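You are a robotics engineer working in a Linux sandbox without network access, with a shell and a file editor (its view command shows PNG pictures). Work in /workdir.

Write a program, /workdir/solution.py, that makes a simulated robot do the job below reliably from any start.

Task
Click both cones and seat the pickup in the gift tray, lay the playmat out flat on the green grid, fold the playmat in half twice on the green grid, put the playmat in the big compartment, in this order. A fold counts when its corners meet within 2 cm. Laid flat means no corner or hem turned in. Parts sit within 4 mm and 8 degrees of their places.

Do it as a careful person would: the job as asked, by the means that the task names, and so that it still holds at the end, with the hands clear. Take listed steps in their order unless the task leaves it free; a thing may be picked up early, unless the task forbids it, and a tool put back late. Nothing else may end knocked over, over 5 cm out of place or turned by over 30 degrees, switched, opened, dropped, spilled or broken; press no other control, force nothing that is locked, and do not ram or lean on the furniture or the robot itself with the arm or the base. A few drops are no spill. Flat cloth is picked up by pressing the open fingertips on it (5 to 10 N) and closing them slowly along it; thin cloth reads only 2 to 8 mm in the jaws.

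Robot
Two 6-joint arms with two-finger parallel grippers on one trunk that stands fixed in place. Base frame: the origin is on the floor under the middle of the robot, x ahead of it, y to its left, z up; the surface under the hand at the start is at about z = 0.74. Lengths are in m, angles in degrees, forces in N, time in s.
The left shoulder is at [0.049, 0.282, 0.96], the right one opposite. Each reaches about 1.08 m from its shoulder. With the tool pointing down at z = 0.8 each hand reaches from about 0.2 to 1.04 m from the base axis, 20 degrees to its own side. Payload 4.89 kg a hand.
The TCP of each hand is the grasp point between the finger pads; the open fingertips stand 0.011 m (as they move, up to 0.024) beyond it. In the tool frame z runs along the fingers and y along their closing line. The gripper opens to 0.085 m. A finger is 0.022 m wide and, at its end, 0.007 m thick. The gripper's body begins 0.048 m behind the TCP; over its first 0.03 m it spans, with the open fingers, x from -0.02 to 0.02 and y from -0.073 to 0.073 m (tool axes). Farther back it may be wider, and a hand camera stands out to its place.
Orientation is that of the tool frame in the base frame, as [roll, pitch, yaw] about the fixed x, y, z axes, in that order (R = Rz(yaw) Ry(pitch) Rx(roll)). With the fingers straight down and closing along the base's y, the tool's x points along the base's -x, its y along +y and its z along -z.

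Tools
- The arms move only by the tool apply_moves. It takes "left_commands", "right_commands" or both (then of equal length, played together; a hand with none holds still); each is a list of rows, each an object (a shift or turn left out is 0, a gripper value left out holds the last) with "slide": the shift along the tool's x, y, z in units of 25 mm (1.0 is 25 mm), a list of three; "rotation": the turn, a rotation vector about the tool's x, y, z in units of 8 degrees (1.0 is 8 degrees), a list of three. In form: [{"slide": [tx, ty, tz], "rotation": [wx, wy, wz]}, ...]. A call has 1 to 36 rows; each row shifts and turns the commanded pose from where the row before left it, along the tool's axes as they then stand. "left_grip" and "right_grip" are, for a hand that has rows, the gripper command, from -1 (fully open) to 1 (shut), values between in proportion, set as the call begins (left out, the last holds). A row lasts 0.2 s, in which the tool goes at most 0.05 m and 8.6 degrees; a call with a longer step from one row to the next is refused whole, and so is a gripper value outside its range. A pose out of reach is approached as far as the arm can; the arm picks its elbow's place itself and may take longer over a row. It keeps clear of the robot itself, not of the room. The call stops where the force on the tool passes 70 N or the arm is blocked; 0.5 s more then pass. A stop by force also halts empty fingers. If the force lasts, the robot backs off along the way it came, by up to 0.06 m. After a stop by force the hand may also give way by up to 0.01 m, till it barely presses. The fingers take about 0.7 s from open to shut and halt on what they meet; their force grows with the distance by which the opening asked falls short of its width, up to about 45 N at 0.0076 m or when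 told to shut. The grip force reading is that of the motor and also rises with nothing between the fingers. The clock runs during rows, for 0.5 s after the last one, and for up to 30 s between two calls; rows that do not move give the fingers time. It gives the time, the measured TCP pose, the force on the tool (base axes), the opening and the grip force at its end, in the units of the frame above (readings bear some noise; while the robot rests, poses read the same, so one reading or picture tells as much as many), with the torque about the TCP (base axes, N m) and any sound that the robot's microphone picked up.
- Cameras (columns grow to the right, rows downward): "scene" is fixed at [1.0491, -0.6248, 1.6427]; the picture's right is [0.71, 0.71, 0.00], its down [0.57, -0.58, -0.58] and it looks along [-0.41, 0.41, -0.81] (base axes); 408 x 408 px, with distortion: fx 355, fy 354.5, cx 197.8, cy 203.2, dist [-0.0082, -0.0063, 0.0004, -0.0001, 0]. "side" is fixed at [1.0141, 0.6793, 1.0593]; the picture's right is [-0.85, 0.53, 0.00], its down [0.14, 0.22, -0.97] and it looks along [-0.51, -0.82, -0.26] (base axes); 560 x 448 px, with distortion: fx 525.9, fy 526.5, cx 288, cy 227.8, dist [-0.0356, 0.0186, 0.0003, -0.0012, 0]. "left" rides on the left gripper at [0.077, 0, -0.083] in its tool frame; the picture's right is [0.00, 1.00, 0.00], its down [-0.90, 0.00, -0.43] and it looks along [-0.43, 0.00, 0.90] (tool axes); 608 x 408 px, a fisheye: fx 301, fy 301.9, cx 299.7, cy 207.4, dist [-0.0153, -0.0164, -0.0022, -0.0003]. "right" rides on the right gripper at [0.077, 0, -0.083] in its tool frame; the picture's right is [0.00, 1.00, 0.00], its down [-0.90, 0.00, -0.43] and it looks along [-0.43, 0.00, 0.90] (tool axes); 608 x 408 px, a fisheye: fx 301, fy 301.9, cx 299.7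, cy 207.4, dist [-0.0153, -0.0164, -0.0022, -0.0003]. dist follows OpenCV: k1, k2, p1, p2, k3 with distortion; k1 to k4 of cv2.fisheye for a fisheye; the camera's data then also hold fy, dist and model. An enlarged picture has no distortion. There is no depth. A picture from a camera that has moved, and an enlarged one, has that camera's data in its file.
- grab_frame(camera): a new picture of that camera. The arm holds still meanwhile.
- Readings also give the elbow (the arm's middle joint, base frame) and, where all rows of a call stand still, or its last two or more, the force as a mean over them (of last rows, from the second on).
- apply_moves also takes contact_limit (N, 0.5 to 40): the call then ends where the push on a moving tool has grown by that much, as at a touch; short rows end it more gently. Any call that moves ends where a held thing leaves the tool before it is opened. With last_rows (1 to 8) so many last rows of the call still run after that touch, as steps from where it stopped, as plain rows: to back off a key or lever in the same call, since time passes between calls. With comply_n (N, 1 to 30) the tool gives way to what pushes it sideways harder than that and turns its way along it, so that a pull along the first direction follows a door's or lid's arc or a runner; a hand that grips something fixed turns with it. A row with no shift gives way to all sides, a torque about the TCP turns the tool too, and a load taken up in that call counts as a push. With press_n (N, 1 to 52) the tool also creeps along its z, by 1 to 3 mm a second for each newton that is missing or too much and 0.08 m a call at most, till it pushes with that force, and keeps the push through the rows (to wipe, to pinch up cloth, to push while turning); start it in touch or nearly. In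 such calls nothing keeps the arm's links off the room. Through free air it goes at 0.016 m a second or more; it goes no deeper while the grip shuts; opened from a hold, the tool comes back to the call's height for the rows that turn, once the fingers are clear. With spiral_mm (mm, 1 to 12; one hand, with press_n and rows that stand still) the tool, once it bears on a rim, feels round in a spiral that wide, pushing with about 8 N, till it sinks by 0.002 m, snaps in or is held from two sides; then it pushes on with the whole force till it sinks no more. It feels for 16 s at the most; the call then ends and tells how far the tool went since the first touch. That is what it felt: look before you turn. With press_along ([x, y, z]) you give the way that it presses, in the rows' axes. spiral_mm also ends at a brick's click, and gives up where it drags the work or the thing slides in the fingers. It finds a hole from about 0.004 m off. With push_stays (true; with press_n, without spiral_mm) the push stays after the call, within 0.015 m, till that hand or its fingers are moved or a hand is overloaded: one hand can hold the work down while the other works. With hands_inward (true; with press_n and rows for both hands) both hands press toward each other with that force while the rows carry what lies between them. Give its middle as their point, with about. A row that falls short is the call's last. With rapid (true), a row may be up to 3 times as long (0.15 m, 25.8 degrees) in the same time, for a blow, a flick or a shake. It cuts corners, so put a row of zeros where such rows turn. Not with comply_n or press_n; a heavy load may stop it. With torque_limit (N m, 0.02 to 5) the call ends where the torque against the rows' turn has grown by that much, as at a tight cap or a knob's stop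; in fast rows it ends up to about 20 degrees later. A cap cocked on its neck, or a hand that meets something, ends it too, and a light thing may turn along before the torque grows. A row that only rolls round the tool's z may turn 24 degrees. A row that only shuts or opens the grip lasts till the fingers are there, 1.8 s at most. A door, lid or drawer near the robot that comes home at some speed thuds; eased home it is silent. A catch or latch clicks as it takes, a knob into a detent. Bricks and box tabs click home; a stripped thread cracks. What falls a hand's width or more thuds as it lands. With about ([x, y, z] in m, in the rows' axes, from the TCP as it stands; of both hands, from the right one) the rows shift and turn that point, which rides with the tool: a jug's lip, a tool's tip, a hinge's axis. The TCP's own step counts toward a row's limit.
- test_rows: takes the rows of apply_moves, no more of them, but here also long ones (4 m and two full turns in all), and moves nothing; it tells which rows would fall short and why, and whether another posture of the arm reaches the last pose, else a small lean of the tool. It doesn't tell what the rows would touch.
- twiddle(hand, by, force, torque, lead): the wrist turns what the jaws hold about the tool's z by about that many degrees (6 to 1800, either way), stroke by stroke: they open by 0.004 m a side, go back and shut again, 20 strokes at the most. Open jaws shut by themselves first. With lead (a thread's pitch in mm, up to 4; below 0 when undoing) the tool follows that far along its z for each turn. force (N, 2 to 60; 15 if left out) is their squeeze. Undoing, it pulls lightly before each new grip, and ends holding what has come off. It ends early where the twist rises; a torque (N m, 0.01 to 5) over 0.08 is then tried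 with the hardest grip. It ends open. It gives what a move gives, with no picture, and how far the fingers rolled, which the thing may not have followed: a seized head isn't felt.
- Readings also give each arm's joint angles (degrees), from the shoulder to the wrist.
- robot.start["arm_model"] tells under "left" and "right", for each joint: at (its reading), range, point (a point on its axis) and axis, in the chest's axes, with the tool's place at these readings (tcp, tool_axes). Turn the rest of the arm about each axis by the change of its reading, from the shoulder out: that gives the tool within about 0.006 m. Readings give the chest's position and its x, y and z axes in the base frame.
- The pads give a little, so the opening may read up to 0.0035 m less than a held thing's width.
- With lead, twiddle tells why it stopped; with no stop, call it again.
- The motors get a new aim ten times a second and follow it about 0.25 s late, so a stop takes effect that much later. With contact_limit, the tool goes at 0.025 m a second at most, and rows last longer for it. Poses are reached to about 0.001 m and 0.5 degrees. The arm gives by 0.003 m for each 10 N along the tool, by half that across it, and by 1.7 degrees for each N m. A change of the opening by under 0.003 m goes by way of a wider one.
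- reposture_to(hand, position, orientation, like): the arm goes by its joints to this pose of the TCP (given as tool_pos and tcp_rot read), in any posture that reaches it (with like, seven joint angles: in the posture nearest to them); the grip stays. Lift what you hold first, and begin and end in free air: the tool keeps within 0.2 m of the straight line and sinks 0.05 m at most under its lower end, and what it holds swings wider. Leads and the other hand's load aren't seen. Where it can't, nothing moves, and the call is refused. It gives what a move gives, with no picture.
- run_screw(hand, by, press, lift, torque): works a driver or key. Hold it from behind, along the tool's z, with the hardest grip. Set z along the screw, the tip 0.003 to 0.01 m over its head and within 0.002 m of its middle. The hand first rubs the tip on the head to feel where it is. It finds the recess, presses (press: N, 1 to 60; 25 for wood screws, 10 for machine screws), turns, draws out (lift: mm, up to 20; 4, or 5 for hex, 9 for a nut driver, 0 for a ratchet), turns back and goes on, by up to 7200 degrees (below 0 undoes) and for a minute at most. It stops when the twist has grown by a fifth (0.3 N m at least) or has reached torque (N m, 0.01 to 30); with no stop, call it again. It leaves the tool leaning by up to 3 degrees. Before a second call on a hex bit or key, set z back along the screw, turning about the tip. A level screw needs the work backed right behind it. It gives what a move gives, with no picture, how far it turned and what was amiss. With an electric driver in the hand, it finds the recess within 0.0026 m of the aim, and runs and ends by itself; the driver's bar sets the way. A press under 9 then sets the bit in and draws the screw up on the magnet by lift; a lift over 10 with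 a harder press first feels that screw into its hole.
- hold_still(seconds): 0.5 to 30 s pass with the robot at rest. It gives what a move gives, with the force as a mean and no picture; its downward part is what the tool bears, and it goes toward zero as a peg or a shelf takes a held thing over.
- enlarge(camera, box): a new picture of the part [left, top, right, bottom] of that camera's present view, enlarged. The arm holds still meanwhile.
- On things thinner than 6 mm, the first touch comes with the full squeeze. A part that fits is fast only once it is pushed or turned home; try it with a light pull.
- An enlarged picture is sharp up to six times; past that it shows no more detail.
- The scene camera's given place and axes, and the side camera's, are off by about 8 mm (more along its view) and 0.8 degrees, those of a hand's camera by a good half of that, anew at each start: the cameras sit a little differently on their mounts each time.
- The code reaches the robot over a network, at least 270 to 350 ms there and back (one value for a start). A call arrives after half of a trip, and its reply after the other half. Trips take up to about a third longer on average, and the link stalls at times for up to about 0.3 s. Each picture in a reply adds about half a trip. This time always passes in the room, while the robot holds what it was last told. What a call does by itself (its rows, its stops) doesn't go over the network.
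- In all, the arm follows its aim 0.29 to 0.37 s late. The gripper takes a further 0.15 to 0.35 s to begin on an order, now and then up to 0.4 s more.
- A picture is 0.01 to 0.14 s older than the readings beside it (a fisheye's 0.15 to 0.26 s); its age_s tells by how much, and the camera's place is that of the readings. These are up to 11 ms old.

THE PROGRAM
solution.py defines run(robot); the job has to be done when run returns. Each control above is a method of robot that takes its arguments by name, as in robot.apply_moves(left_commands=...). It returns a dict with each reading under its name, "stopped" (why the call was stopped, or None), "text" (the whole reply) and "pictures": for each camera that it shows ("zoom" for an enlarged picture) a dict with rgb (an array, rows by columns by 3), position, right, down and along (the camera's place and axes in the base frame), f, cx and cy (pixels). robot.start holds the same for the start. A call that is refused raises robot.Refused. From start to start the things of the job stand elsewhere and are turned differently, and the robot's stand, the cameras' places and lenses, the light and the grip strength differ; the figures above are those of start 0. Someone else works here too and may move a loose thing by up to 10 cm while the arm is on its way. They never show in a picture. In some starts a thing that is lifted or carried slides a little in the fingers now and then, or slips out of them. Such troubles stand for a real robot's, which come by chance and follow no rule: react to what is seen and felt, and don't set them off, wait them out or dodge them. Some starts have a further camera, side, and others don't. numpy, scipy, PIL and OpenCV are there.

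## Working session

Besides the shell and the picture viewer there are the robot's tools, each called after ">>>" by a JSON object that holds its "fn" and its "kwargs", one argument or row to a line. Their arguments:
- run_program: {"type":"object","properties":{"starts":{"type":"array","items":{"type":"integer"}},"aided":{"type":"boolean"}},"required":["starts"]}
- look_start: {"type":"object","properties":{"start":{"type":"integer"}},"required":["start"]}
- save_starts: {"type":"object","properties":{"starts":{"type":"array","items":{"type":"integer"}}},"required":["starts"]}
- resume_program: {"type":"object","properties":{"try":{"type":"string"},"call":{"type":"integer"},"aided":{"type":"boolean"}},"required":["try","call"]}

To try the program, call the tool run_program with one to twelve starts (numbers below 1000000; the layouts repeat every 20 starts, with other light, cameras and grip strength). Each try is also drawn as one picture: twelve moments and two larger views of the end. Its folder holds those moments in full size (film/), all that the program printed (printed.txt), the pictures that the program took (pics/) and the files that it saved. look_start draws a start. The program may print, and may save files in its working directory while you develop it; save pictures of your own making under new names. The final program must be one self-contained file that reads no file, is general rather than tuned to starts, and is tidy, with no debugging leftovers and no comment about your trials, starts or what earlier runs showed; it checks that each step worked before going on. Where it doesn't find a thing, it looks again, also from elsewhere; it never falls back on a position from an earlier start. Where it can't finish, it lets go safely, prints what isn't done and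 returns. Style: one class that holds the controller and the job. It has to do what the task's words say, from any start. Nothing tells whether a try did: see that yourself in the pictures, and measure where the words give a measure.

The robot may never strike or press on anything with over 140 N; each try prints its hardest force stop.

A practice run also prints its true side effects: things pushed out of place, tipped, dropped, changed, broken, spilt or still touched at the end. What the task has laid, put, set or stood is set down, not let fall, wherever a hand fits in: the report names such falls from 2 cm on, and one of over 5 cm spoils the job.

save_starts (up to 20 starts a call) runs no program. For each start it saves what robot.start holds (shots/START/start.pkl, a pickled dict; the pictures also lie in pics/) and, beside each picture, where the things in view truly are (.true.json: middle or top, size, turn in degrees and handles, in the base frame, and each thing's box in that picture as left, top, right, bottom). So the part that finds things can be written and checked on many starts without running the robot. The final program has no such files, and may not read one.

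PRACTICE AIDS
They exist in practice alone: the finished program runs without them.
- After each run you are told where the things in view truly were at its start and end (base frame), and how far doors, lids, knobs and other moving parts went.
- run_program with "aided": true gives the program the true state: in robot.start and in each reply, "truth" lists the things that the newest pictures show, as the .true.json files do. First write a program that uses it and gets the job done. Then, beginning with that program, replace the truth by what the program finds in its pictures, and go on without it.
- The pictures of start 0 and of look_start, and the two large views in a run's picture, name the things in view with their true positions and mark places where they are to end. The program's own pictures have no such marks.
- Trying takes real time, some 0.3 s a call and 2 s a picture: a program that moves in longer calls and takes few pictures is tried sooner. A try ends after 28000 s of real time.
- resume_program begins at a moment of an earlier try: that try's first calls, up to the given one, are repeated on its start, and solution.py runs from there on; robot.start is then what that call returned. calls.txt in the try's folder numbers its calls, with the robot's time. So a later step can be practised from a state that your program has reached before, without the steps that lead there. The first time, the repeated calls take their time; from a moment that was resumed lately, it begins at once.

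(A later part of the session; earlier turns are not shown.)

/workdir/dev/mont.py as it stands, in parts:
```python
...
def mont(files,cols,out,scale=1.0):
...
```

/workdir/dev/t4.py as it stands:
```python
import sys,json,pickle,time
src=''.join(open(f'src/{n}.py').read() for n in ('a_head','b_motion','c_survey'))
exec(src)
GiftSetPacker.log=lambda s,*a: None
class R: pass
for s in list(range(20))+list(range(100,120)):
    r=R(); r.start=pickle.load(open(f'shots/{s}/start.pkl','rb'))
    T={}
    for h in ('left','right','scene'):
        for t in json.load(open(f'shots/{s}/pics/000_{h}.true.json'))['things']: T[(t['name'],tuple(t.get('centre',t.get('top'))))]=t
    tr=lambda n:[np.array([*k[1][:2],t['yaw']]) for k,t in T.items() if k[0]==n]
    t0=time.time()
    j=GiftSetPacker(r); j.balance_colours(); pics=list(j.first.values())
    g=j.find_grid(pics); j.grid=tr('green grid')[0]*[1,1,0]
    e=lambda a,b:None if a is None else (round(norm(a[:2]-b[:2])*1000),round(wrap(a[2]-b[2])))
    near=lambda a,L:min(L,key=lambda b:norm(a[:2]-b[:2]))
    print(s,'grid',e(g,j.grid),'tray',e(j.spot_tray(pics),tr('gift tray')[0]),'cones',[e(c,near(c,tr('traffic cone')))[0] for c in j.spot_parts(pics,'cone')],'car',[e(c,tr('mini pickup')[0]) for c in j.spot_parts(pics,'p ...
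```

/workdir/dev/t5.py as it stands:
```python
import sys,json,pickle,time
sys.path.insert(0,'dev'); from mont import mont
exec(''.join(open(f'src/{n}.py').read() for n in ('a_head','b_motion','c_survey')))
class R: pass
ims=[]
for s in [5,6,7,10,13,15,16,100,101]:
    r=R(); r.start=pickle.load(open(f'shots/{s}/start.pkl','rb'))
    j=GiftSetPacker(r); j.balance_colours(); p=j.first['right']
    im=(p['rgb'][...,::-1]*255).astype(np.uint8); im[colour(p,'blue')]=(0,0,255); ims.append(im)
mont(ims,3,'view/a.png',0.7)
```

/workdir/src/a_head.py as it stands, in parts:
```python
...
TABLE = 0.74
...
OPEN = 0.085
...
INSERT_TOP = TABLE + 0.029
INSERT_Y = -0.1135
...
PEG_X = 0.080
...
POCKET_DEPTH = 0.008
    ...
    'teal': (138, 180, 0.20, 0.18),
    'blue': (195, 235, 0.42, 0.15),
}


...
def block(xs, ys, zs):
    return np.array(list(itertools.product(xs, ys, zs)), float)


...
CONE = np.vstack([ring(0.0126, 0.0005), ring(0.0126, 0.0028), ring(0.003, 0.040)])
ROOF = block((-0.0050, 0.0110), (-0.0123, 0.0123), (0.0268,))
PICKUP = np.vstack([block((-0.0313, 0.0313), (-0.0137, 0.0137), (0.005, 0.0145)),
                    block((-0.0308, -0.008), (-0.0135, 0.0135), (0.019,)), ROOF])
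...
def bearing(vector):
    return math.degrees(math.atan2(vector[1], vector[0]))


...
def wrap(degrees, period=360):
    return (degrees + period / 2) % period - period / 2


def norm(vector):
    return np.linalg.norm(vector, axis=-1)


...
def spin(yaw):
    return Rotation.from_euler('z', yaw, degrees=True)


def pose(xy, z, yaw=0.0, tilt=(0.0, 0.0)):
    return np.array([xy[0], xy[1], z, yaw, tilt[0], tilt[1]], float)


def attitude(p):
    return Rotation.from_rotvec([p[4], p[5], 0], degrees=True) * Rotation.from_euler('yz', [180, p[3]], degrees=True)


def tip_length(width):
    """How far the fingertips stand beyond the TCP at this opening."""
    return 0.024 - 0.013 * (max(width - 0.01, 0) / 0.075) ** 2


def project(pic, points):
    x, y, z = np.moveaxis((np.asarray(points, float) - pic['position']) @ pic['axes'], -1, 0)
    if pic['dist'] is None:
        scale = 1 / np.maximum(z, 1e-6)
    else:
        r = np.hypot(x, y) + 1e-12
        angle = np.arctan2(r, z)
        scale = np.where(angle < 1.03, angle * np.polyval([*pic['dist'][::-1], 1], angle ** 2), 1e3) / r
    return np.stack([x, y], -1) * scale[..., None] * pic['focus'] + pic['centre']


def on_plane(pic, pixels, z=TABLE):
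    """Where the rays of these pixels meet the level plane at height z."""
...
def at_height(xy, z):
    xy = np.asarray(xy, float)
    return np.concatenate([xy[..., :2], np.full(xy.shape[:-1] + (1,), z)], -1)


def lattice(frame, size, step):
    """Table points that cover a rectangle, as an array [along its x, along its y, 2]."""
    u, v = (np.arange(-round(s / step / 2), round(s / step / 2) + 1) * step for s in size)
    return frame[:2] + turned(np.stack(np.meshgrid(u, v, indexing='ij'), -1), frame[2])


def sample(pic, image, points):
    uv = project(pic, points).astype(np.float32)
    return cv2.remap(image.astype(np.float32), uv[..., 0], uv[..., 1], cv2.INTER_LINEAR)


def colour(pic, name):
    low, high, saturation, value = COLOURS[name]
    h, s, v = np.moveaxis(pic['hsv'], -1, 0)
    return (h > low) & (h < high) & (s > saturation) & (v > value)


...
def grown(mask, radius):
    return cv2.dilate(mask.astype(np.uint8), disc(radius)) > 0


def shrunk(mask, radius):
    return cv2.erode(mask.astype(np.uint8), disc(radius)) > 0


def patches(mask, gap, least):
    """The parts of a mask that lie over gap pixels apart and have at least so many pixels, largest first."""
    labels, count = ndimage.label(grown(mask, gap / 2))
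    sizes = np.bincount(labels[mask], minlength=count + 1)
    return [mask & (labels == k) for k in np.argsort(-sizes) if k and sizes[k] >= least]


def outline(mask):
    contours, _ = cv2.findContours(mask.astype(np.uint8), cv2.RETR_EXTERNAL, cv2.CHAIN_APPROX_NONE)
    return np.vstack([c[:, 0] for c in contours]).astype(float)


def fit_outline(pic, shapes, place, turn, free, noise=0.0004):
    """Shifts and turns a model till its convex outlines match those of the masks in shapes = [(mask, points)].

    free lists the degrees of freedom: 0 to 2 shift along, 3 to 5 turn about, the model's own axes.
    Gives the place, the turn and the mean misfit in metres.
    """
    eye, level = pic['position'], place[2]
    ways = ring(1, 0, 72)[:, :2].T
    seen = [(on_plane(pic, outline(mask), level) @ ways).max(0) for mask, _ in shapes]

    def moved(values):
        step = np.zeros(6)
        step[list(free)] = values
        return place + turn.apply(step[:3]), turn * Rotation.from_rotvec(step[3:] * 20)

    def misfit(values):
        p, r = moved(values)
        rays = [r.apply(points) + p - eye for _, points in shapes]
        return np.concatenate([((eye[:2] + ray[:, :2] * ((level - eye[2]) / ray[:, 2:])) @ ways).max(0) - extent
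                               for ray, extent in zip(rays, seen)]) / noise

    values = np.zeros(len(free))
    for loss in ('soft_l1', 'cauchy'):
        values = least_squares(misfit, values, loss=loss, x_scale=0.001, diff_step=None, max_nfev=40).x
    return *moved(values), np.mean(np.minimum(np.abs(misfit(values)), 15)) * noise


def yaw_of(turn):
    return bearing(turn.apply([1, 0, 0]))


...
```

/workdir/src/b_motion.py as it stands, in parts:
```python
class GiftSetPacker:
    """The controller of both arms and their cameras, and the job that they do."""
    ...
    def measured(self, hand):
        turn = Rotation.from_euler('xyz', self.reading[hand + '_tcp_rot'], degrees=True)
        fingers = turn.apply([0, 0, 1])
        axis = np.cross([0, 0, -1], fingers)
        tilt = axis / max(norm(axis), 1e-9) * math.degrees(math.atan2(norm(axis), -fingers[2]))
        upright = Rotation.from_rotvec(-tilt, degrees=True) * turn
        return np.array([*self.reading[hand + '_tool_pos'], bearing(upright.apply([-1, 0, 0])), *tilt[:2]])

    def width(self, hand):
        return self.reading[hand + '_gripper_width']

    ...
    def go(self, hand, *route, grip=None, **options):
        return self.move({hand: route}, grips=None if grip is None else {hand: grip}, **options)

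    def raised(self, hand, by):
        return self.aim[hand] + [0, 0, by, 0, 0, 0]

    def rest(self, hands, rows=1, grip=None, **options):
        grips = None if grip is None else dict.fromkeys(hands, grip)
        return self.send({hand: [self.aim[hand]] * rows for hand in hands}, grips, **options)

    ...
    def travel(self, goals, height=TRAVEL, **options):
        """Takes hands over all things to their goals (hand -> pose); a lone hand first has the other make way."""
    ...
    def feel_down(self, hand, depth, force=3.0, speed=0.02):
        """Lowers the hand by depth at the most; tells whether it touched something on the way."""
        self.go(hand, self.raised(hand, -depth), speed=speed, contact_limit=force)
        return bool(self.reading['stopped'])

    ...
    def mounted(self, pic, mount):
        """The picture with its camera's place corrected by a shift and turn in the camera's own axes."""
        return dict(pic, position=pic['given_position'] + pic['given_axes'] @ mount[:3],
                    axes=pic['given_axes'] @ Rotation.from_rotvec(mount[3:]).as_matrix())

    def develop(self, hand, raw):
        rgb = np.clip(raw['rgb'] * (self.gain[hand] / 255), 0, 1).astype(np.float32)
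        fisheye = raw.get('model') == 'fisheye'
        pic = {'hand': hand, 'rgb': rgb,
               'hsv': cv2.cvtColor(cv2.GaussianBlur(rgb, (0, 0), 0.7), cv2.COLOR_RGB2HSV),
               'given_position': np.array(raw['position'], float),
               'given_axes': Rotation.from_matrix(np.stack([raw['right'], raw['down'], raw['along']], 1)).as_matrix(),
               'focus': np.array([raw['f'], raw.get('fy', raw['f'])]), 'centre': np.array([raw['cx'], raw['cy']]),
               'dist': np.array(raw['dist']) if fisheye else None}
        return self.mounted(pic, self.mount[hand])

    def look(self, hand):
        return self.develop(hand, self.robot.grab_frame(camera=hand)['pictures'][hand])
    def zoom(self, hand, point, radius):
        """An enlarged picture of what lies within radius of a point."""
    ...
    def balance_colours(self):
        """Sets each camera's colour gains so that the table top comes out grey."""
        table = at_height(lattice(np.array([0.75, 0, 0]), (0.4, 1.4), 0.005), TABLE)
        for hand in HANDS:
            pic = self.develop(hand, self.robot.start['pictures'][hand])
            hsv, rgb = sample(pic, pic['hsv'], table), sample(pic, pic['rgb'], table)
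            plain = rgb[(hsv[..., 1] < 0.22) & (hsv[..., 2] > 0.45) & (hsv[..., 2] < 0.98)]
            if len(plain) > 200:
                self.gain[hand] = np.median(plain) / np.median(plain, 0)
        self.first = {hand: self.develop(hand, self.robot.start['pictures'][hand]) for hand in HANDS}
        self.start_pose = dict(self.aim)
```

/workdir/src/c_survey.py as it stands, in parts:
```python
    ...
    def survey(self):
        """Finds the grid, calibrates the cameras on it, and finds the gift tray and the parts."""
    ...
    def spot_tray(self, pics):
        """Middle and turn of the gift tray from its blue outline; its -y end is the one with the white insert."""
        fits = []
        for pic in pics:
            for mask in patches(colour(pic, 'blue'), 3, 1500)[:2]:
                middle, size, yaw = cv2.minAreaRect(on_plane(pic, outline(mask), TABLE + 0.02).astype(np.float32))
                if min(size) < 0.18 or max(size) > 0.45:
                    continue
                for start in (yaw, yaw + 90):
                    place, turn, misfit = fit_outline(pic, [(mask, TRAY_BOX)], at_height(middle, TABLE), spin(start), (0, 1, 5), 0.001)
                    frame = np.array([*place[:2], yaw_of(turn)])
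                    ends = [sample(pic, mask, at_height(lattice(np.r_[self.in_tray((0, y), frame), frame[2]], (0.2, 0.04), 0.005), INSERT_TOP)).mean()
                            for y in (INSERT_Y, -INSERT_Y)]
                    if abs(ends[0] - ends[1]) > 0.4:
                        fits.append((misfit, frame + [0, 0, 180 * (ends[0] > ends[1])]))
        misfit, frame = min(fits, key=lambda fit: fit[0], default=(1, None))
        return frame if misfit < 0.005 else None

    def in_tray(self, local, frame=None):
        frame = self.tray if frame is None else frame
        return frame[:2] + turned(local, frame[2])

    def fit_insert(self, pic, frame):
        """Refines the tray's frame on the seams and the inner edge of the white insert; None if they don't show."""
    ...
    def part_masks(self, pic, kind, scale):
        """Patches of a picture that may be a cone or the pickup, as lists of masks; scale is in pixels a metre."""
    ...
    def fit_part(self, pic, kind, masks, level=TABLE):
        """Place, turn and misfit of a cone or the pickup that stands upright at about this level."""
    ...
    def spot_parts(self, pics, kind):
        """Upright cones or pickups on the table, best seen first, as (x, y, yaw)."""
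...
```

View /workdir/view/a.png

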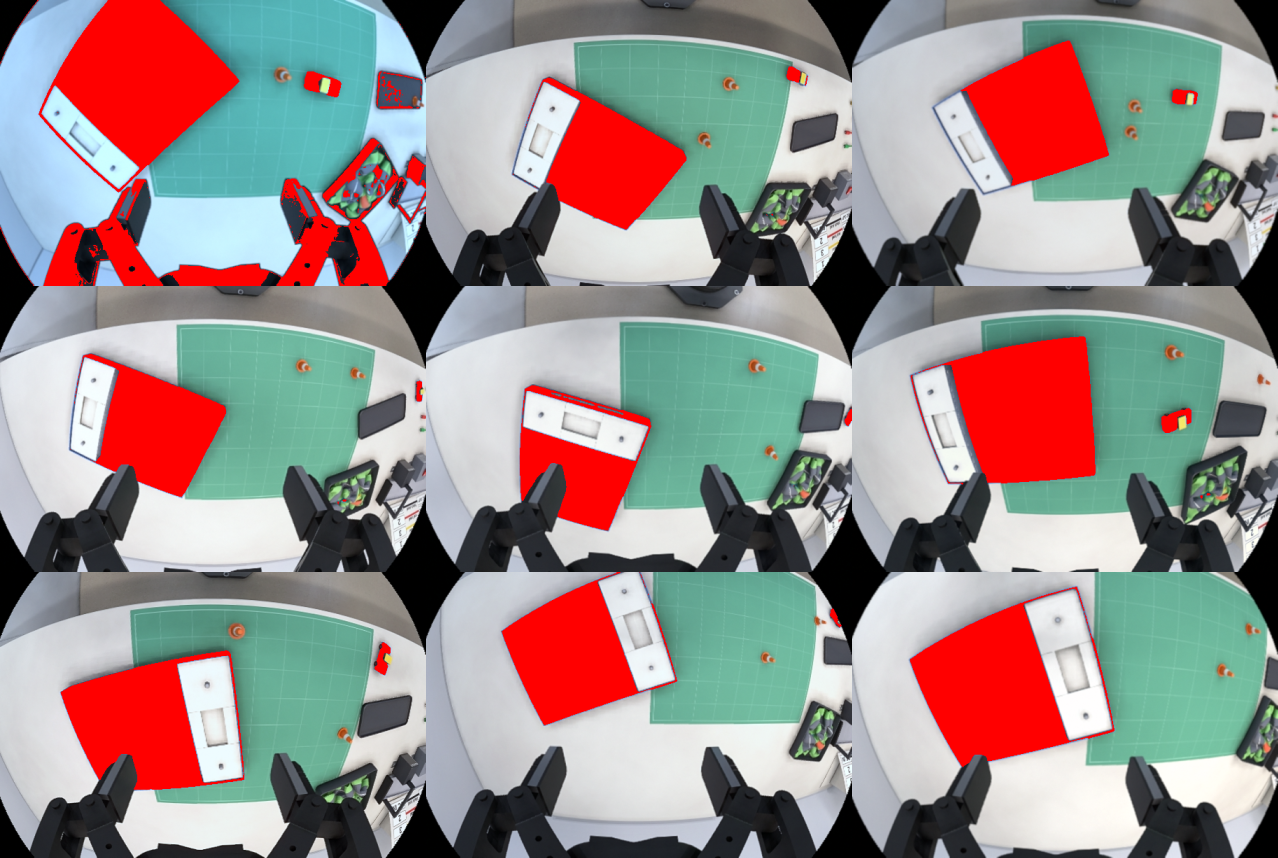

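```bash
cd /workdir; python3 - <<'E'
s=open('src/a_head.py').read()
s=s.replace("""    seen = [(on_plane(pic, outline(mask), level) @ ways).max(0) for mask, _ in shapes]
""","""    seen, clear = [], []
    for mask, _ in shapes:
        pixels = outline(mask)
        extents = on_plane(pic, pixels, level) @ ways
        u, v = pixels[extents.argmax(0)].astype(int).T
        seen.append(extents.max(0))
        clear.append(~pic['hidden'][v, u])
    clear = np.concatenate(clear)
""")
s=s.replace("""        return np.concatenate([((eye[:2] + ray[:, :2] * ((level - eye[2]) / ray[:, 2:])) @ ways).max(0) - extent
                               for ray, extent in zip(rays, seen)]) / noise
""","""        excess = np.concatenate([((eye[:2] + ray[:, :2] * ((level - eye[2]) / ray[:, 2:])) @ ways).max(0) - extent
                                 for ray, extent in zip(rays, seen)]) / noise
        return np.append(np.where(clear, excess, np.minimum(excess, 0)), values * 30)
""")
s=s.replace("x_scale=0.001, diff_step=None, max_nfev=40).x","x_scale=0.001, max_nfev=40).x")
s=s.replace("""    return *moved(values), np.mean(np.minimum(np.abs(misfit(values)), 15)) * noise
""","""    errors = np.minimum(np.abs(misfit(values)[:len(clear)]), 15) * noise
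    return *moved(values), errors.sum() / clear.sum() if clear.mean() > 0.3 else 1.0
""")
s=s.replace("""    'blue': (195, 235, 0.42, 0.15),
""","""    'blue': (195, 235, 0.42, 0.15),
    'bluish': (200, 232, 0.20, 0.30),
""")
s=s.replace('''def project(pic''','''def gripper_blocks(width):
    """Convex pieces, in the tool frame, that cover the gripper at this opening."""
    tip, half = tip_length(width), width / 2
    pieces = [block((-0.03, 0.03), (-0.045, 0.045), (-0.048, -0.06))]
    for side in (-1, 1):
        pad = np.vstack([block((-0.0115, 0.0115), (half - 0.0005, half + 0.009), (tip + 0.0005,)),
                         block((-0.0125, 0.0125), (half - 0.0005, half + 0.02), (tip - 0.015, tip - 0.04))])
        links = np.vstack([block((-0.02, 0.02), (half - 0.002, half + 0.034), (tip - 0.036,)),
                           block((-0.02, 0.02), (0.004, 0.075), (-0.06,))])
        pieces += [pad * [1, side, 1], links * [1, side, 1]]
    return pieces


def project(pic''')
open('src/a_head.py','w').write(s)
s=open('src/b_motion.py').read()
s=s.replace("""        return self.mounted(pic, self.mount[hand])

    def look""","""        pic = self.mounted(pic, self.mount[hand])
        pic['hidden'] = self.hidden(hand, pic)
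        return pic

    def hidden(self, hand, pic):
        \"\"\"The pixels in which the gripper, or the edge of the view, may hide something.\"\"\"
        mask = np.ones(pic['rgb'].shape[:2], np.uint8)
        mask[2:-2, 2:-2] = 0
        if pic['dist'] is not None:
            v, u = np.indices(mask.shape)
            mask[np.hypot(u - pic['centre'][0], v - pic['centre'][1]) > 0.96 * pic['focus'][0]] = 1
        now = self.measured(hand)
        for piece in gripper_blocks(self.width(hand)):
            points = np.vstack([piece + (other - piece) * share for other in piece for share in (0, 0.25, 0.5)])
            pixels = project(pic, now[:3] + attitude(now).apply(points))
            pixels = pixels[np.abs(pixels).max(1) < 2e4]
            if len(pixels) > 2:
                cv2.fillConvexPoly(mask, cv2.convexHull(pixels.astype(np.int32)), 1)
        return grown(mask, 4)

    def look""")
s=s.replace("""            hsv, rgb = sample(pic, pic['hsv'], table), sample(pic, pic['rgb'], table)
            plain = rgb[(hsv[..., 1] < 0.22) & (hsv[..., 2] > 0.45) & (hsv[..., 2] < 0.98)]
            if len(plain) > 200:
                self.gain[hand] = np.median(plain) / np.median(plain, 0)
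""","""            rgb = sample(pic, pic['rgb'], table)[sample(pic, pic['hidden'], table) == 0]
            white = np.median(rgb[rgb.min(1) >= np.percentile(rgb.min(1), 75)], 0)
            self.gain[hand] = white.min() / white
""")
s=s.replace("lattice(np.array([0.75, 0, 0]), (0.4, 1.4), 0.005)","lattice(np.array([0.75, 0, 0]), (0.5, 1.6), 0.005)")
open('src/b_motion.py','w').write(s)
s=open('src/c_survey.py').read()
s=s.replace("""            for mask in patches(colour(pic, 'blue'), 3, 1500)[:2]:
""","""            for body in patches(colour(pic, 'blue') & ~pic['hidden'], 1, 1500)[:2]:
                mask = ndimage.binary_propagation(body, np.ones((3, 3)), (body | colour(pic, 'bluish')) & ~shrunk(pic['hidden'], 1))
""")
open('src/c_survey.py','w').write(s)
s=open('dev/t5.py').read()
s=s.replace("im[colour(p,'blue')]=(0,0,255)","im[p['hidden']&~shrunk(p['hidden'],1)]=(0,0,255)").replace("[5,6,7,10,13,15,16,100,101]","[5,113,13]")
open('dev/t5.py','w').write(s)
E
python3 dev/t4.py; python3 dev/t5.py
```

```text
0 grid (3, 0) tray (3, 0) cones [12, 5] car [(3, 179)] 0.3
1 grid (12, -1) tray None cones [17, 14] car [(3, 180)] 0.2
2 grid (6, -1) tray (3, 0) cones [7] car [] 0.2
3 grid (16, 0) tray None cones [20, 21] car [(1, -180)] 0.3
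4 grid (7, 0) tray (2, 1) cones [5, 4] car [(8, -177)] 0.2
5 grid (6, 0) tray None cones [5, 0] car [(5, 178)] 0.3
6 grid (4, 0) tray (5, 0) cones [3, 6] car [(6, -180)] 0.4
7 grid (4, 0) tray (8, 1) cones [7, 8] car [] 0.2
8 grid (4, 0) tray (9, -1) cones [3, 4] car [(5, 178)] 0.4
9 grid (4, 0) tray (6, 0) cones [8, 2] car [(3, 179)] 0.3
10 grid (3, 0) tray (8, 0) cones [5, 9] car [(8, 180)] 0.3
11 grid (4, 0) tray (4, 0) cones [7, 8] car [(5, -179)] 0.3
12 grid (6, 0) tray (7, 1) cones [6, 8] car [(5, -179)] 0.3
13 grid (4, -1) tray None cones [7, 7] car [(4, 179)] 0.3
14 grid (0, 1) tray (5, 1) cones [5, 4] car [(4, 179)] 0.3
15 grid (2, 0) tray (5, 0) cones [3, 3] car [(3, -180)] 0.3
16 grid (4, 0) tray (7, 0) cones [7, 5] car [(6, -178)] 0.4
17 grid (3, 0) tray (5, 0) cones [2, 1] car [(2, -179)] 0.3
18 grid (2, 0) tray (7, 0) cones [1, 5] car [(3, -179)] 0.3
19 grid (3, 0) tray (4, 0) cones [4, 3] car [(4, -178)] 0.3
100 grid (4, 0) tray (6, 0) cones [4, 2] car [] 0.4
101 grid (6, 0) tray (6, 0) cones [8, 9] car [(7, 0)] 0.3
102 grid (4, 0) tray (4, 1) cones [6, 5] car [(6, -179)] 0.2
103 grid (6, 0) tray (7, -1) cones [3, 3] car [(5, 2)] 0.3
104 grid (2, -1) tray (4, 0) cones [6, 3] car [(5, -178)] 0.3
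105 grid (6, 0) tray (5, -1) cones [7, 5, 304] car [(9, -179)] 0.4
106 grid (4, 0) tray (11, 1) cones [3, 2] car [] 0.3
107 grid (4, 0) tray (6, 0) cones [4, 3] car [(4, -179)] 0.3
108 grid (3, 0) tray (5, -1) cones [4, 10] car [(8, -177)] 0.3
109 grid (3, 1) tray (3, 0) cones [16] car [(4, -180)] 0.2
110 grid (2, 0) tray (1, -1) cones [3, 5] car [(9, 176)] 0.3
111 grid (2, 0) tray (2, 0) cones [1, 1] car [] 0.2
112 grid (3, 0) tray (5, 0) cones [5, 5] car [(2, 180)] 0.3
113 grid None tray None cones [13, 10] car [(13, 178)] 0.2
114 grid (3, 0) tray (10, 2) cones [3, 2] car [(6, 179)] 0.3
115 grid (10, 0) tray (12, -1) cones [7, 8] car [(9, 179)] 0.3
116 grid (6, 0) tray (3, 0) cones [2, 3] car [(6, 179)] 0.3
117 grid (4, 0) tray None cones [13, 5] car [(3, -179)] 0.3
118 grid (4, 0) tray (5, 0) cones [9, 11] car [(10, -179)] 0.2
119 grid (4, 0) tray None cones [3, 5] car [(3, -178)] 0.2
```

View /workdir/view/a.png

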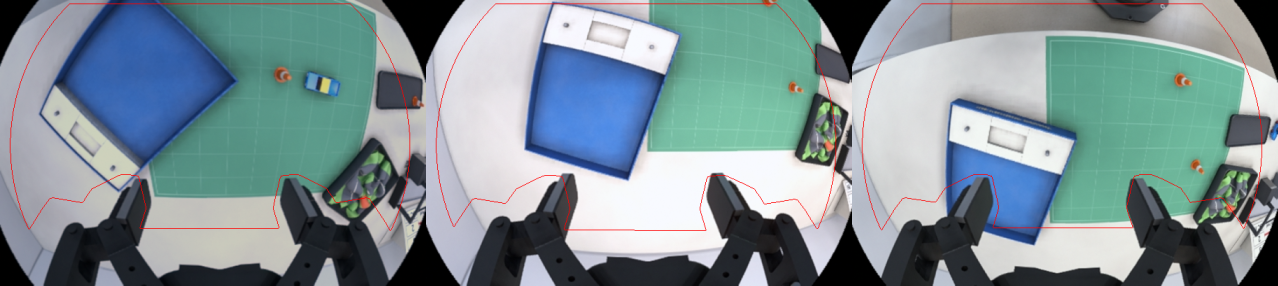

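```bash
cd /workdir; python3 - <<'E'
s=open('src/a_head.py').read()
s=s.replace("""    pieces = [block((-0.03, 0.03), (-0.045, 0.045), (-0.048, -0.06))]
""","""    pieces = [block((-0.02, 0.02), (-0.03, 0.03), (-0.048, -0.06))]
""")
s=s.replace("""                         block((-0.0125, 0.0125), (half - 0.0005, half + 0.02), (tip - 0.015, tip - 0.04))])
        links = np.vstack([block((-0.02, 0.02), (half - 0.002, half + 0.034), (tip - 0.036,)),
                           block((-0.02, 0.02), (0.004, 0.075), (-0.06,))])
""","""                         block((-0.0115, 0.0115), (half - 0.0005, half + 0.016), (tip - 0.02, tip - 0.04))])
        links = np.vstack([block((-0.018, 0.018), (half, half + 0.02), (tip - 0.036,)),
                           block((-0.012, 0.012), (half + 0.034,), (tip - 0.04,)),
                           block((-0.018, 0.018), (0.008, 0.045), (-0.06,))])
""")
s=s.replace('''def tip_length''','''def pose_of(position, turn):
    fingers = turn.apply([0, 0, 1])
    axis = np.cross([0, 0, -1], fingers)
    tilt = axis / max(norm(axis), 1e-9) * math.degrees(math.atan2(norm(axis), -fingers[2]))
    upright = Rotation.from_rotvec(-tilt, degrees=True) * turn
    return np.array([*position, bearing(upright.apply([-1, 0, 0])), *tilt[:2]])


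def tip_length''')
open('src/a_head.py','w').write(s)
s=open('src/b_motion.py').read()
a=s.index("        turn = Rotation.from_euler('xyz', self.reading"); b=s.index("    def width")
s=s[:a]+"""        turn = Rotation.from_euler('xyz', self.reading[hand + '_tcp_rot'], degrees=True)
        return pose_of(self.reading[hand + '_tool_pos'], turn)

"""+s[b:]
open('src/b_motion.py','w').write(s)
E
cat > src/d_parts.py <<'E'
    # ------------------------------------------------------- cones and pickup

    def hover(self, hand, xy, yaw=0.0, z=TABLE + 0.11, **options):
        self.travel({hand: pose(xy, z, yaw)}, settle=2, **options)

    def see_part(self, hand, kind, near, level=TABLE, radius=0.05):
        """Place and turn of the upright part closest to near, from an enlarged picture; None if there is none."""
        pic = self.zoom(hand, at_height(near, level + 0.01), radius)
        scale = pic['focus'][0] / (pic['position'][2] - level)
        fits = [self.fit_part(pic, kind, masks, level) for masks in self.part_masks(pic, kind, scale)[:3]]
        self.log('see', kind, [(p.round(4), round(yaw_of(t), 1), round(m, 5)) for p, t, m in fits])
        fits = [(p, t) for p, t, misfit in fits if misfit < 0.0009 and abs(p[2] - level) < 0.012]
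        return min(fits, key=lambda fit: norm(fit[0][:2] - near[:2]), default=None)

    def grip_yaw(self, hand, kind, place, turn, target_yaw):
        """The hand's yaw for a grasp: clear of the neighbours and within the wrist's range."""
        if kind == 'cone':
            yaws = np.arange(-90, 91, 15)
        else:
            yaws = wrap(yaw_of(turn) + np.array([0, 180]))
        return min(yaws, key=abs)

    def grasp(self, hand, kind, near):
        """Takes the part that stands near a point; gives its place and turn in the tool frame, or None."""
        self.hover(hand, near, grip=None) if False else self.hover(hand, near, grips={hand: OPEN})
        seen = self.see_part(hand, kind, near)
        if seen is None:
            return None
        place, turn = seen
        yaw = self.grip_yaw(hand, kind, place, turn, 0)
        width, opening = (0.015, 0.04) if kind == 'cone' else (0.028, 0.05)
        goal = pose(place, place[2] + 0.013 + tip_length(width), yaw)
        self.go(hand, goal + [0, 0, 0.05, 0, 0, 0], grip=opening, settle=2)
        self.go(hand, goal, speed=0.1, settle=1)
        self.rest([hand], grip=0)
        self.say('grasp', hand)
        now = self.measured(hand)
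        back = attitude(now).inv()
        self.go(hand, self.raised(hand, 0.07), speed=0.12)
        self.say('lifted', hand)
        return back.apply(place - now[:3]) * [1, 0, 1], back * (turn if kind == 'pickup' else spin(yaw))

    def see_held(self, hand, kind, held):
        """Where the held part now sits in the tool frame, from an enlarged picture; None if it is gone."""
        now = self.measured(hand)
        tool = attitude(now)
        place, turn = now[:3] + tool.apply(held[0]), tool * held[1]
        pic = self.zoom(hand, place + [0, 0, 0.012], 0.03 if kind == 'cone' else 0.045)
        model = [CONE] if kind == 'cone' else [PICKUP, ROOF]
        expected = np.zeros(pic['hidden'].shape, np.uint8)
        cv2.fillConvexPoly(expected, cv2.convexHull(project(pic, place + turn.apply(model[0])).astype(np.int32)), 1)
        expected = grown(expected, 40)
        masks = [colour(pic, 'orange')] if kind == 'cone' else [colour(pic, 'blue') | colour(pic, 'yellow'), colour(pic, 'yellow')]
        masks = [grown(shrunk(mask & expected, 2), 2) for mask in masks]
        if min(mask.sum() for mask in masks) < 300:
            return None
        place, turn, misfit = fit_outline(pic, list(zip(masks, model)), place, turn, (0, 1, 2, 4))
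        new = tool.inv().apply(place - now[:3]), tool.inv() * turn
        self.log('held', held[0].round(4), new[0].round(4), (held[1].inv() * new[1]).as_rotvec(degrees=True).round(1), round(misfit, 5))
        return new

    def holding_at(self, held, place, turn):
        """The hand pose that brings the held part to this place and turn."""
        tool = turn * held[1].inv()
        return pose_of(place - tool.apply(held[0]), tool)

    def see_insert(self, hand):
        frame = self.fit_insert(self.zoom(hand, at_height(self.in_tray((0, INSERT_Y)), INSERT_TOP), 0.12), self.tray)
        if frame is not None:
            self.tray = frame
        return frame is not None

E
cat > dev/tail.py <<'E'
    # ---- dev only
    def log(self, *a):
        print(round(self.reading['clock'], 1), *a)

    def say(self, tag, h):
        l = self.reading
        extra = [x for x in l['text'].split('\n') if not x.startswith(('left', 'right', 'clock', 'chest'))]
        print(round(l['clock'], 1), tag, h, self.measured(h).round(4).tolist(), 'F', l[h + '_force'], 'w', l[h + '_gripper_width'], 'gf', l[h + '_grip_force'], extra)

import pickle as _pk
np.set_printoptions(suppress=True, linewidth=200)
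_dev = GiftSetPacker.develop
_count = [0]
def _develop(self, hand, raw):
    _count[0] += 1
    _pk.dump({'hand': hand, 'raw': raw, 'reading': {k: v for k, v in self.reading.items() if k != 'pictures'},
              'state': {k: v for k, v in vars(self).items() if k not in ('robot', 'reading', 'first')}}, open(f'p{_count[0]:03d}.pkl', 'wb'))
    self.pic_no = _count[0]
    return _dev(self, hand, raw)
GiftSetPacker.develop = _develop
E
cat > dev/e4.py <<'E'
def run(robot):
    j = GiftSetPacker(robot)
    pics = j.survey()
    j.tray = j.spot_tray(pics); print('tray', j.tray)
    cones = j.spot_parts(pics, 'cone'); cars = j.spot_parts(pics, 'pickup')
    h = 'right'
    j.hover(h, j.in_tray((0, INSERT_Y)), z=TABLE+0.16)
    j.see_insert(h); j.see_insert(h)
    for k, c in enumerate(cones[:2]):
        held = j.grasp(h, 'cone', c)
        j.rest([h])
        held = j.see_held(h, 'cone', held)
        peg = lambda: j.in_tray(((-1) ** k * PEG_X, INSERT_Y))
        j.travel({h: j.holding_at(held, at_height(peg(), INSERT_TOP + 0.05), spin(0))}, settle=2)
        j.see_insert(h)
        held = j.see_held(h, 'cone', held)
        j.go(h, j.holding_at(held, at_height(peg(), INSERT_TOP + 0.022), spin(0)), settle=2, speed=0.1)
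        goal = j.holding_at(held, at_height(peg(), INSERT_TOP + 0.014), spin(0))
        j.go(h, goal, settle=2, speed=0.05); print(goal); j.say('above', h)
        j.feel_down(h, 0.02, 4); j.say('touch', h)
        j.rest([h], 5, press_n=15); j.say('press', h)
        j.rest([h], 5, press_n=30); j.say('press', h)
        j.go(h, j.raised(h, 0.004), speed=0.02, settle=2); j.say('pull', h)
        j.rest([h], grip=0.04); j.say('open', h)
        j.go(h, j.raised(h, 0.08), settle=2, grip=OPEN)
        j.see_part(h, 'cone', peg(), INSERT_TOP); print(peg())
    held = j.grasp(h, 'pickup', cars[0])
    j.rest([h])
    held = j.see_held(h, 'pickup', held)
    yaw = min((j.tray[2], j.tray[2] + 180), key=lambda y: abs(j.holding_at(held, np.zeros(3), spin(y))[3]))
    at = lambda z: j.holding_at(held, at_height(j.in_tray((0, INSERT_Y)), INSERT_TOP + z), spin(yaw))
    j.travel({h: at(0.05)}, settle=2)
    j.see_insert(h)
    j.go(h, at(0.012), settle=2, speed=0.1); j.go(h, at(0.004), settle=2, speed=0.1); j.say('above', h)
    j.feel_down(h, 0.02, 4); j.say('touch', h)
    j.rest([h], grip=0.045); j.say('open', h)
    j.go(h, j.raised(h, 0.08), settle=2)
    j.see_part(h, 'pickup', j.in_tray((0, INSERT_Y)), INSERT_TOP - POCKET_DEPTH); print(j.in_tray((0, INSERT_Y)))
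E
cat > dev/build.sh <<'E'
#!/bin/bash
cd /workdir; cat src/[a-y]_*.py dev/tail.py "$@" > solution.py; python3 -m py_compile solution.py
E
chmod +x dev/build.sh; dev/build.sh dev/e4.py; python3 dev/t4.py | grep -c None
```

```text
6
```

>>> {"fn": "run_program", "kwargs": {
  "starts": [0,7],
  "aided": true
}}

```text
start 0: the program ran to its end; ended at 122 s after 70 calls; force stops 0; side effects: none; picture: runs/008_start0/film.png
truly, at the start (base frame, m): gift tray middle [0.636, -0.456, 0.76], turned -161.0 degrees; mini pickup middle [0.458, 0.245, 0.753], turned -110.0 degrees; traffic cone middle [0.635, -0.048, 0.76], turned 138.0 degrees; traffic cone middle [0.498, 0.142, 0.76], turned -6.0 degrees; playmat middle [0.842, 0.239, 0.76], its own corners [[0.79, 0.345, 0.745], [0.774, 0.167, 0.746], [0.895, 0.133, 0.778], [0.919, 0.321, 0.745]], 29% lying open; green grid top [0.6, -0.09, 0.74], turned 90.0 degrees; big compartment top [0.648, -0.492, 0.744], turned -161.0 degrees; toy tray middle [0.559, 0.29, 0.746], turned -81.0 degrees; mat tray middle [0.841, 0.243, 0.757], turned -101.0 degrees; red plug middle [0.545, 0.483, 0.746], turned 0.0 degrees; green plug middle [0.595, 0.508, 0.746], turned 0.0 degrees; yellow plug middle [0.445, 0.478, 0.746], turned 0.0 degrees; supply switch middle [0.74, 0.57, 0.815], turned to -12.0 degrees (shut -12.0, open 12.0); black plug middle [0.495, 0.525, 0.746], turned 0.0 degrees
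truly, at the end (base frame, m): gift tray middle [0.634, -0.458, 0.76], turned -160.0 degrees; mini pickup middle [0.595, -0.35, 0.775], turned -161.0 degrees; traffic cone middle [0.7, -0.324, 0.781], turned 85.0 degrees; traffic cone middle [0.522, -0.377, 0.79], turned -7.0 degrees; playmat middle [0.842, 0.239, 0.76], its own corners [[0.79, 0.345, 0.745], [0.774, 0.167, 0.746], [0.895, 0.133, 0.778], [0.919, 0.321, 0.745]], 29% lying open; green grid top [0.6, -0.09, 0.74], turned 90.0 degrees; big compartment top [0.647, -0.494, 0.744], turned -160.0 degrees; black plug middle [0.495, 0.525, 0.746], turned 0.0 degrees; yellow plug middle [0.445, 0.478, 0.746], turned 0.0 degrees; red plug middle [0.545, 0.483, 0.746], turned 0.0 degrees; green plug middle [0.595, 0.508, 0.746], turned 0.0 degrees; supply switch middle [0.74, 0.57, 0.815], turned to -12.0 degrees (shut -12.0, open 12.0)
truly, parts that move: supply switch turns from -12 (shut) to 12 (open) degrees: -12 at the start, -12 to -12 on the way, -12 at the end
([ 0.6338, -0.0467,  0.7421]), 0.0, np.float64(0.00011))]
66.9 grasp right [0.6337, -0.0467, 0.7791, 0.0998, -0.1998, -0.1003] F [0.0, 0.3, 0.3] w 0.0141 gf 44.6 []
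68.5 lifted right [0.6344, -0.0475, 0.8469, 0.0998, -0.1998, -0.1003] F [-0.1, 0.4, 0.0] w 0.0141 gf 44.6 []
69.7 held [-0.     0.     0.037] [0.0016 0.0014 0.0349] [ 0.  -3.6 -0. ] 0.00022
73.4 insert [  0.6367  -0.4566 199.4756] 14 20 1.0
73.4 held [0.0016 0.0014 0.0349] [0.0026 0.0014 0.0334] [-0.  -1.3  0. ] 0.00014
[ 0.67963462 -0.32418215  0.81602691  0.10836657 -0.20005859  4.79479751]
77.9 above right [0.6813, -0.3235, 0.819, -0.0916, -0.1919, 4.8003] F [0.6, -1.2, 5.8] w 0.0141 gf 44.7 []
79.2 touch right [0.6809, -0.3232, 0.8191, -0.0958, -0.0917, 4.8002] F [1.6, 0.2, 1.1] w 0.0141 gf 45.4 ["stopped in row 2 (right hand): the force on the tool changed by as much as was asked; the commanded pose now lies on the row's line, as far along as the tool got"]
81.2 press right [0.6808, -0.3235, 0.8185, -0.0959, -0.0919, 4.7002] F [-0.8, -0.6, 14.9] w 0.0141 gf 44.9 []
83.2 press right [0.6841, -0.3237, 0.8145, -0.093, -0.1932, 4.0003] F [10.1, -0.9, 23.7] w 0.0141 gf 44.6 []
84.9 pull right [0.6815, -0.3237, 0.8123, -0.0877, -0.2921, 4.7005] F [1.7, -1.2, 13.1] w 0.0144 gf 44.7 []
86.9 open right [0.6816, -0.3237, 0.8118, -0.0877, -0.2921, 4.7005] F [0.6, 0.0, -0.2] w 0.0395 gf 0.1 []
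88.7 see cone [(array([ 0.6772, -0.3215,  0.8101]), 0.0, np.float64(0.00094))]
[ 0.67429553 -0.32293492]
95.8 see pickup [(array([0.4569, 0.2466, 0.7407]), 70.4, np.float64(0.00024))]
103.4 grasp right [0.4584, 0.2451, 0.777, 70.1, 0.034, 0.094] F [-0.7, 0.3, 0.0] w 0.0289 gf 44.5 []
105.0 lifted right [0.4576, 0.2472, 0.8448, 70.1, 0.034, 0.094] F [0.1, -0.5, -0.4] w 0.0289 gf 45.0 []
106.2 held [-0.0009  0.      0.0363] [-0.0124  0.0004  0.0515] [  0.  -35.6   0. ] 0.00302
111.3 insert [  0.6332  -0.4566 199.8381] 4 16 0.85
115.2 above right [0.6136, -0.3433, 0.8225, 18.9321, -11.6324, 33.646] F [0.8, -0.7, 0.4] w 0.0289 gf 45.3 []
117.4 touch right [0.6142, -0.3439, 0.8077, 18.932, -11.6, 33.5514] F [0.6, -0.6, 1.3] w 0.0289 gf 45.1 ["stopped in row 6 (right hand): the force on the tool changed by as much as was asked; the commanded pose now lies on the row's line, as far along as the tool got"]
119.2 open right [0.6142, -0.3439, 0.8077, 18.9321, -11.6324, 33.646] F [0.2, -0.2, 0.1] w 0.0446 gf 0.1 []
120.9 see pickup [(array([ 0.5945, -0.3492,  0.7649]), 18.7, np.float64(0.00034))]
[ 0.59464656 -0.3498195 ]

start 7: the program ran to its end; ended at 117 s after 69 calls; force stops 0; side effects: none; picture: runs/008_start7/film.png
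truly, at the start (base frame, m): gift tray middle [0.651, -0.385, 0.76], turned 20.0 degrees; mini pickup middle [0.582, -0.022, 0.753], turned -90.0 degrees; traffic cone middle [0.669, -0.146, 0.76], turned -173.0 degrees; traffic cone middle [0.611, -0.144, 0.76], turned -142.0 degrees; playmat middle [0.863, 0.142, 0.76], its own corners [[0.829, 0.255, 0.745], [0.784, 0.082, 0.746], [0.898, 0.028, 0.778], [0.952, 0.21, 0.745]], 29% lying open; green grid top [0.65, -0.14, 0.74], turned 90.0 degrees; big compartment top [0.638, -0.349, 0.744], turned 20.0 degrees; toy tray middle [0.64, 0.241, 0.746], turned -86.0 degrees; mat tray middle [0.863, 0.145, 0.757], turned -110.0 degrees
truly, at the end (base frame, m): gift tray middle [0.648, -0.385, 0.76], turned 20.0 degrees; mini pickup middle [0.688, -0.49, 0.775], turned 21.0 degrees; traffic cone middle [0.761, -0.465, 0.791], turned -171.0 degrees; traffic cone middle [0.614, -0.519, 0.79], turned -140.0 degrees; playmat middle [0.863, 0.142, 0.76], its own corners [[0.829, 0.255, 0.745], [0.784, 0.082, 0.746], [0.898, 0.028, 0.778], [0.952, 0.21, 0.745]], 29% lying open; green grid top [0.65, -0.14, 0.74], turned 90.0 degrees; big compartment top [0.635, -0.349, 0.744], turned 20.0 degrees; yellow plug middle [0.495, 0.428, 0.746], turned 0.0 degrees; black plug middle [0.545, 0.475, 0.746], turned 0.0 degrees; red plug middle [0.595, 0.433, 0.746], turned 0.0 degrees; green plug middle [0.645, 0.458, 0.746], turned 0.0 degrees; toy tray middle [0.64, 0.241, 0.746], turned -86.0 degrees
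09 , -0.1431,  0.7426]), 0.0, np.float64(0.00012))]
65.0 grasp right [0.6094, -0.1434, 0.7789, 0.0998, 0.0997, 0.2002] F [0.0, 0.6, -0.3] w 0.0141 gf 41.6 []
66.5 lifted right [0.6094, -0.1438, 0.8481, 0.0998, 0.0997, 0.2002] F [-0.2, 0.1, -0.7] w 0.0141 gf 42.4 []
67.7 held [0.0003 0.     0.0363] [0.0004 0.0008 0.0366] [-0.  -2.1  0. ] 7e-05
71.8 insert [ 0.6508 -0.3843 20.267 ] 9 16 0.96
71.8 held [0.0004 0.0008 0.0366] [-0.0017  0.0007  0.0391] [-0.  -8.2  0. ] 0.00025
[ 0.62050036 -0.51931878  0.82176922  0.09079577  0.10021653 10.55375306]
76.2 above right [0.6202, -0.5194, 0.8218, 0.1907, 0.0636, 10.6003] F [-0.5, 0.8, 0.3] w 0.0141 gf 41.8 []
77.6 touch right [0.6207, -0.5196, 0.8204, 0.1908, 0.0639, 10.5003] F [0.3, 0.9, 1.1] w 0.0141 gf 41.2 ["stopped in row 3 (right hand): the force on the tool changed by as much as was asked; the commanded pose now lies on the row's line, as far along as the tool got"]
79.5 press right [0.6187, -0.5189, 0.81, 0.2, -0.036, 10.2999] F [-1.2, -0.2, 10.6] w 0.0141 gf 42.2 []
81.5 press right [0.6176, -0.5192, 0.8087, 0.118, -0.2191, 10.2996] F [-4.3, 2.2, 31.0] w 0.0141 gf 42.2 ['heard: snap']
83.2 pull right [0.6176, -0.5193, 0.8088, 0.1089, -0.1183, 10.1998] F [-1.2, 0.9, 22.0] w 0.0141 gf 42.3 []
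85.8 open right [0.6174, -0.5192, 0.8089, 0.0265, -0.3016, 10.0999] F [-1.3, -0.6, -0.3] w 0.0406 gf 0.1 []
87.5 see cone [(array([ 0.6132, -0.5182,  0.7723]), 0.0, np.float64(9e-05))]
[ 0.61504241 -0.51850991]
92.3 see pickup [(array([ 0.5805, -0.0218,  0.7419]), 90.8, np.float64(0.00036))]
100.0 grasp right [0.5812, -0.0218, 0.7776, -89.0997, 0.1968, 0.2031] F [0.2, 0.9, 1.1] w 0.0286 gf 41.9 []
101.6 lifted right [0.5804, -0.0224, 0.8501, -89.0997, 0.1968, 0.2031] F [0.2, 0.0, -0.6] w 0.0286 gf 41.8 []
102.7 held [-0.0001 -0.      0.0357] [-0.0004 -0.0009  0.0368] [0. 5. 0.] 0.00123
107.8 insert [ 0.6484 -0.384  19.8813] 8 17 0.88
111.7 above right [0.6901, -0.4892, 0.8099, 20.3047, -1.9674, 5.0299] F [0.3, 0.4, -1.0] w 0.0286 gf 42.1 []
113.4 touch right [0.6898, -0.4888, 0.8019, 20.3046, -1.9327, 4.9361] F [-0.3, 0.4, 0.4] w 0.0286 gf 42.4 ["stopped in row 5 (right hand): the force on the tool changed by as much as was asked; the commanded pose now lies on the row's line, as far along as the tool got"]
115.0 open right [0.6893, -0.4895, 0.8018, 20.3046, -1.9327, 4.9361] F [1.0, 0.2, 0.3] w 0.0452 gf 0.1 []
116.7 see pickup [(array([ 0.6862, -0.4896,  0.7637]), -158.9, np.float64(0.00038))]
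[ 0.68695972 -0.49073154]
```

```bash
cd /workdir
cat > dev/off.py <<'E'
import sys,json,pickle,time,glob
sys.path.insert(0,'dev'); from mont import mont
exec(''.join(open(f).read() for f in sorted(glob.glob('src/[a-y]_*.py'))))
np.set_printoptions(suppress=True, linewidth=200)
GiftSetPacker.log=lambda s,*a: print(*a)
GiftSetPacker.say=lambda s,*a: None
def load(run,n):
    d=pickle.load(open(f'runs/{run}/p{n:03d}.pkl','rb'))
    j=GiftSetPacker.__new__(GiftSetPacker); vars(j).update(d['state']); j.reading=d['reading']
    return j,j.develop(d['hand'],d['raw'])
def bgr(p): return (p['rgb'][...,::-1]*255).astype(np.uint8).copy()
def edge(im,m,c): im[m&~shrunk(m,1)]=c
E
cat runs/008_start0/printed.txt | cut -c1-220 | head -32; cat > dev/t6.py <<'E'
exec(open('dev/off.py').read())
ims=[]
for run,n in (('008_start0',12),('008_start0',14),('008_start0',19),('008_start0',22),('008_start7',22),('008_start0',21)):
    j,p=load(run,n); im=bgr(p); edge(im,p['hidden'],(0,0,255)); edge(im,colour(p,'orange')|colour(p,'blue'),(0,255,0)); ims.append(im)
mont(ims,3,'view/a.png',0.8)
E
python3 dev/t6.py
```

```text
11.5 calib [444, 458, 424, 399, 458, 423, 258, 245] 0.29 [ 2.5 -2.4  3.3  3.9  5.2 -3.1  1.4 -0.1  4.7 -2.3 -8.1  0.8] [ 0.6    -0.0895 -0.0065]
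tray [  0.63540229  -0.45550535 199.32773505]
11.5 spot cone [0.498 0.142 0.   ] 0.0007
11.5 spot cone [ 0.634 -0.046  0.   ] 0.0011
11.5 spot pickup [ 0.458  0.246 68.079] 0.0012
18.4 insert [  0.6354  -0.4551 199.2044] 14 21 1.0
18.4 insert [  0.6354  -0.4551 199.1963] 14 21 1.0
27.3 see cone [(array([0.4969, 0.1434, 0.7424]), 0.0, np.float64(0.0001))]
33.6 grasp right [0.4969, 0.1439, 0.7804, 0.0997, -0.0993, -0.4002] F [0.6, -0.4, 0.3] w 0.0139 gf 44.7 []
35.2 lifted right [0.495, 0.1436, 0.848, 0.0997, -0.0993, -0.4002] F [0.0, -0.9, 0.2] w 0.0139 gf 44.9 []
36.3 held [ 0.0003 -0.      0.038 ] [0.0025 0.0013 0.034 ] [ 0.  -6.2 -0. ] 0.00034
41.1 insert [  0.6357  -0.455  199.2101] 6 15 0.81
41.1 held [0.0025 0.0013 0.034 ] [0.0003 0.0012 0.0396] [-0.   4.5  0. ] 0.00021
[ 0.52397539 -0.3753154   0.82256798  0.10112002 -0.09931018  1.29506111]
45.6 above right [0.523, -0.3747, 0.8234, 0.1011, -0.1023, 1.2998] F [0.8, -0.4, 0.9] w 0.0135 gf 45.0 []
47.6 touch right [0.5241, -0.3766, 0.8102, 0.2, -0.0042, 1.2] F [-0.3, 0.5, 2.4] w 0.0135 gf 44.9 ['heard: snap', "stopped in row 6 (right hand): the force on the tool changed by as much as was asked; the commanded pose 
49.6 press right [0.5242, -0.3765, 0.8101, 0.201, -0.1042, 1.1996] F [-3.7, -0.2, 16.1] w 0.0135 gf 44.8 []
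51.5 press right [0.5244, -0.3764, 0.8101, 0.1019, -0.2019, 1.0996] F [-5.4, -1.1, 30.7] w 0.0135 gf 44.9 []
53.3 pull right [0.5251, -0.3765, 0.8102, 0.2023, -0.2046, 1.2993] F [-3.5, -1.1, 23.8] w 0.0135 gf 44.6 []
55.5 open right [0.525, -0.3766, 0.8103, 0.2011, -0.1045, 1.2996] F [-1.0, -0.3, -0.8] w 0.0399 gf 0.1 []
57.3 see cone [(array([ 0.5247, -0.3758,  0.7716]), 0.0, np.float64(0.00012))]
[ 0.52280056 -0.37414262]
61.2 see cone [(array([ 0.6338, -0.0467,  0.7421]), 0.0, np.float64(0.00011))]
66.9 grasp right [0.6337, -0.0467, 0.7791, 0.0998, -0.1998, -0.1003] F [0.0, 0.3, 0.3] w 0.0141 gf 44.6 []
68.5 lifted right [0.6344, -0.0475, 0.8469, 0.0998, -0.1998, -0.1003] F [-0.1, 0.4, 0.0] w 0.0141 gf 44.6 []
69.7 held [-0.     0.     0.037] [0.0016 0.0014 0.0349] [ 0.  -3.6 -0. ] 0.00022
73.4 insert [  0.6367  -0.4566 199.4756] 14 20 1.0
73.4 held [0.0016 0.0014 0.0349] [0.0026 0.0014 0.0334] [-0.  -1.3  0. ] 0.00014
[ 0.67963462 -0.32418215  0.81602691  0.10836657 -0.20005859  4.79479751]
77.9 above right [0.6813, -0.3235, 0.819, -0.0916, -0.1919, 4.8003] F [0.6, -1.2, 5.8] w 0.0141 gf 44.7 []
79.2 touch right [0.6809, -0.3232, 0.8191, -0.0958, -0.0917, 4.8002] F [1.6, 0.2, 1.1] w 0.0141 gf 45.4 ["stopped in row 2 (right hand): the force on the tool changed by as much as was asked; the commanded pose now lies 
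81.2 press right [0.6808, -0.3235, 0.8185, -0.0959, -0.0919, 4.7002] F [-0.8, -0.6, 14.9] w 0.0141 gf 44.9 []
```

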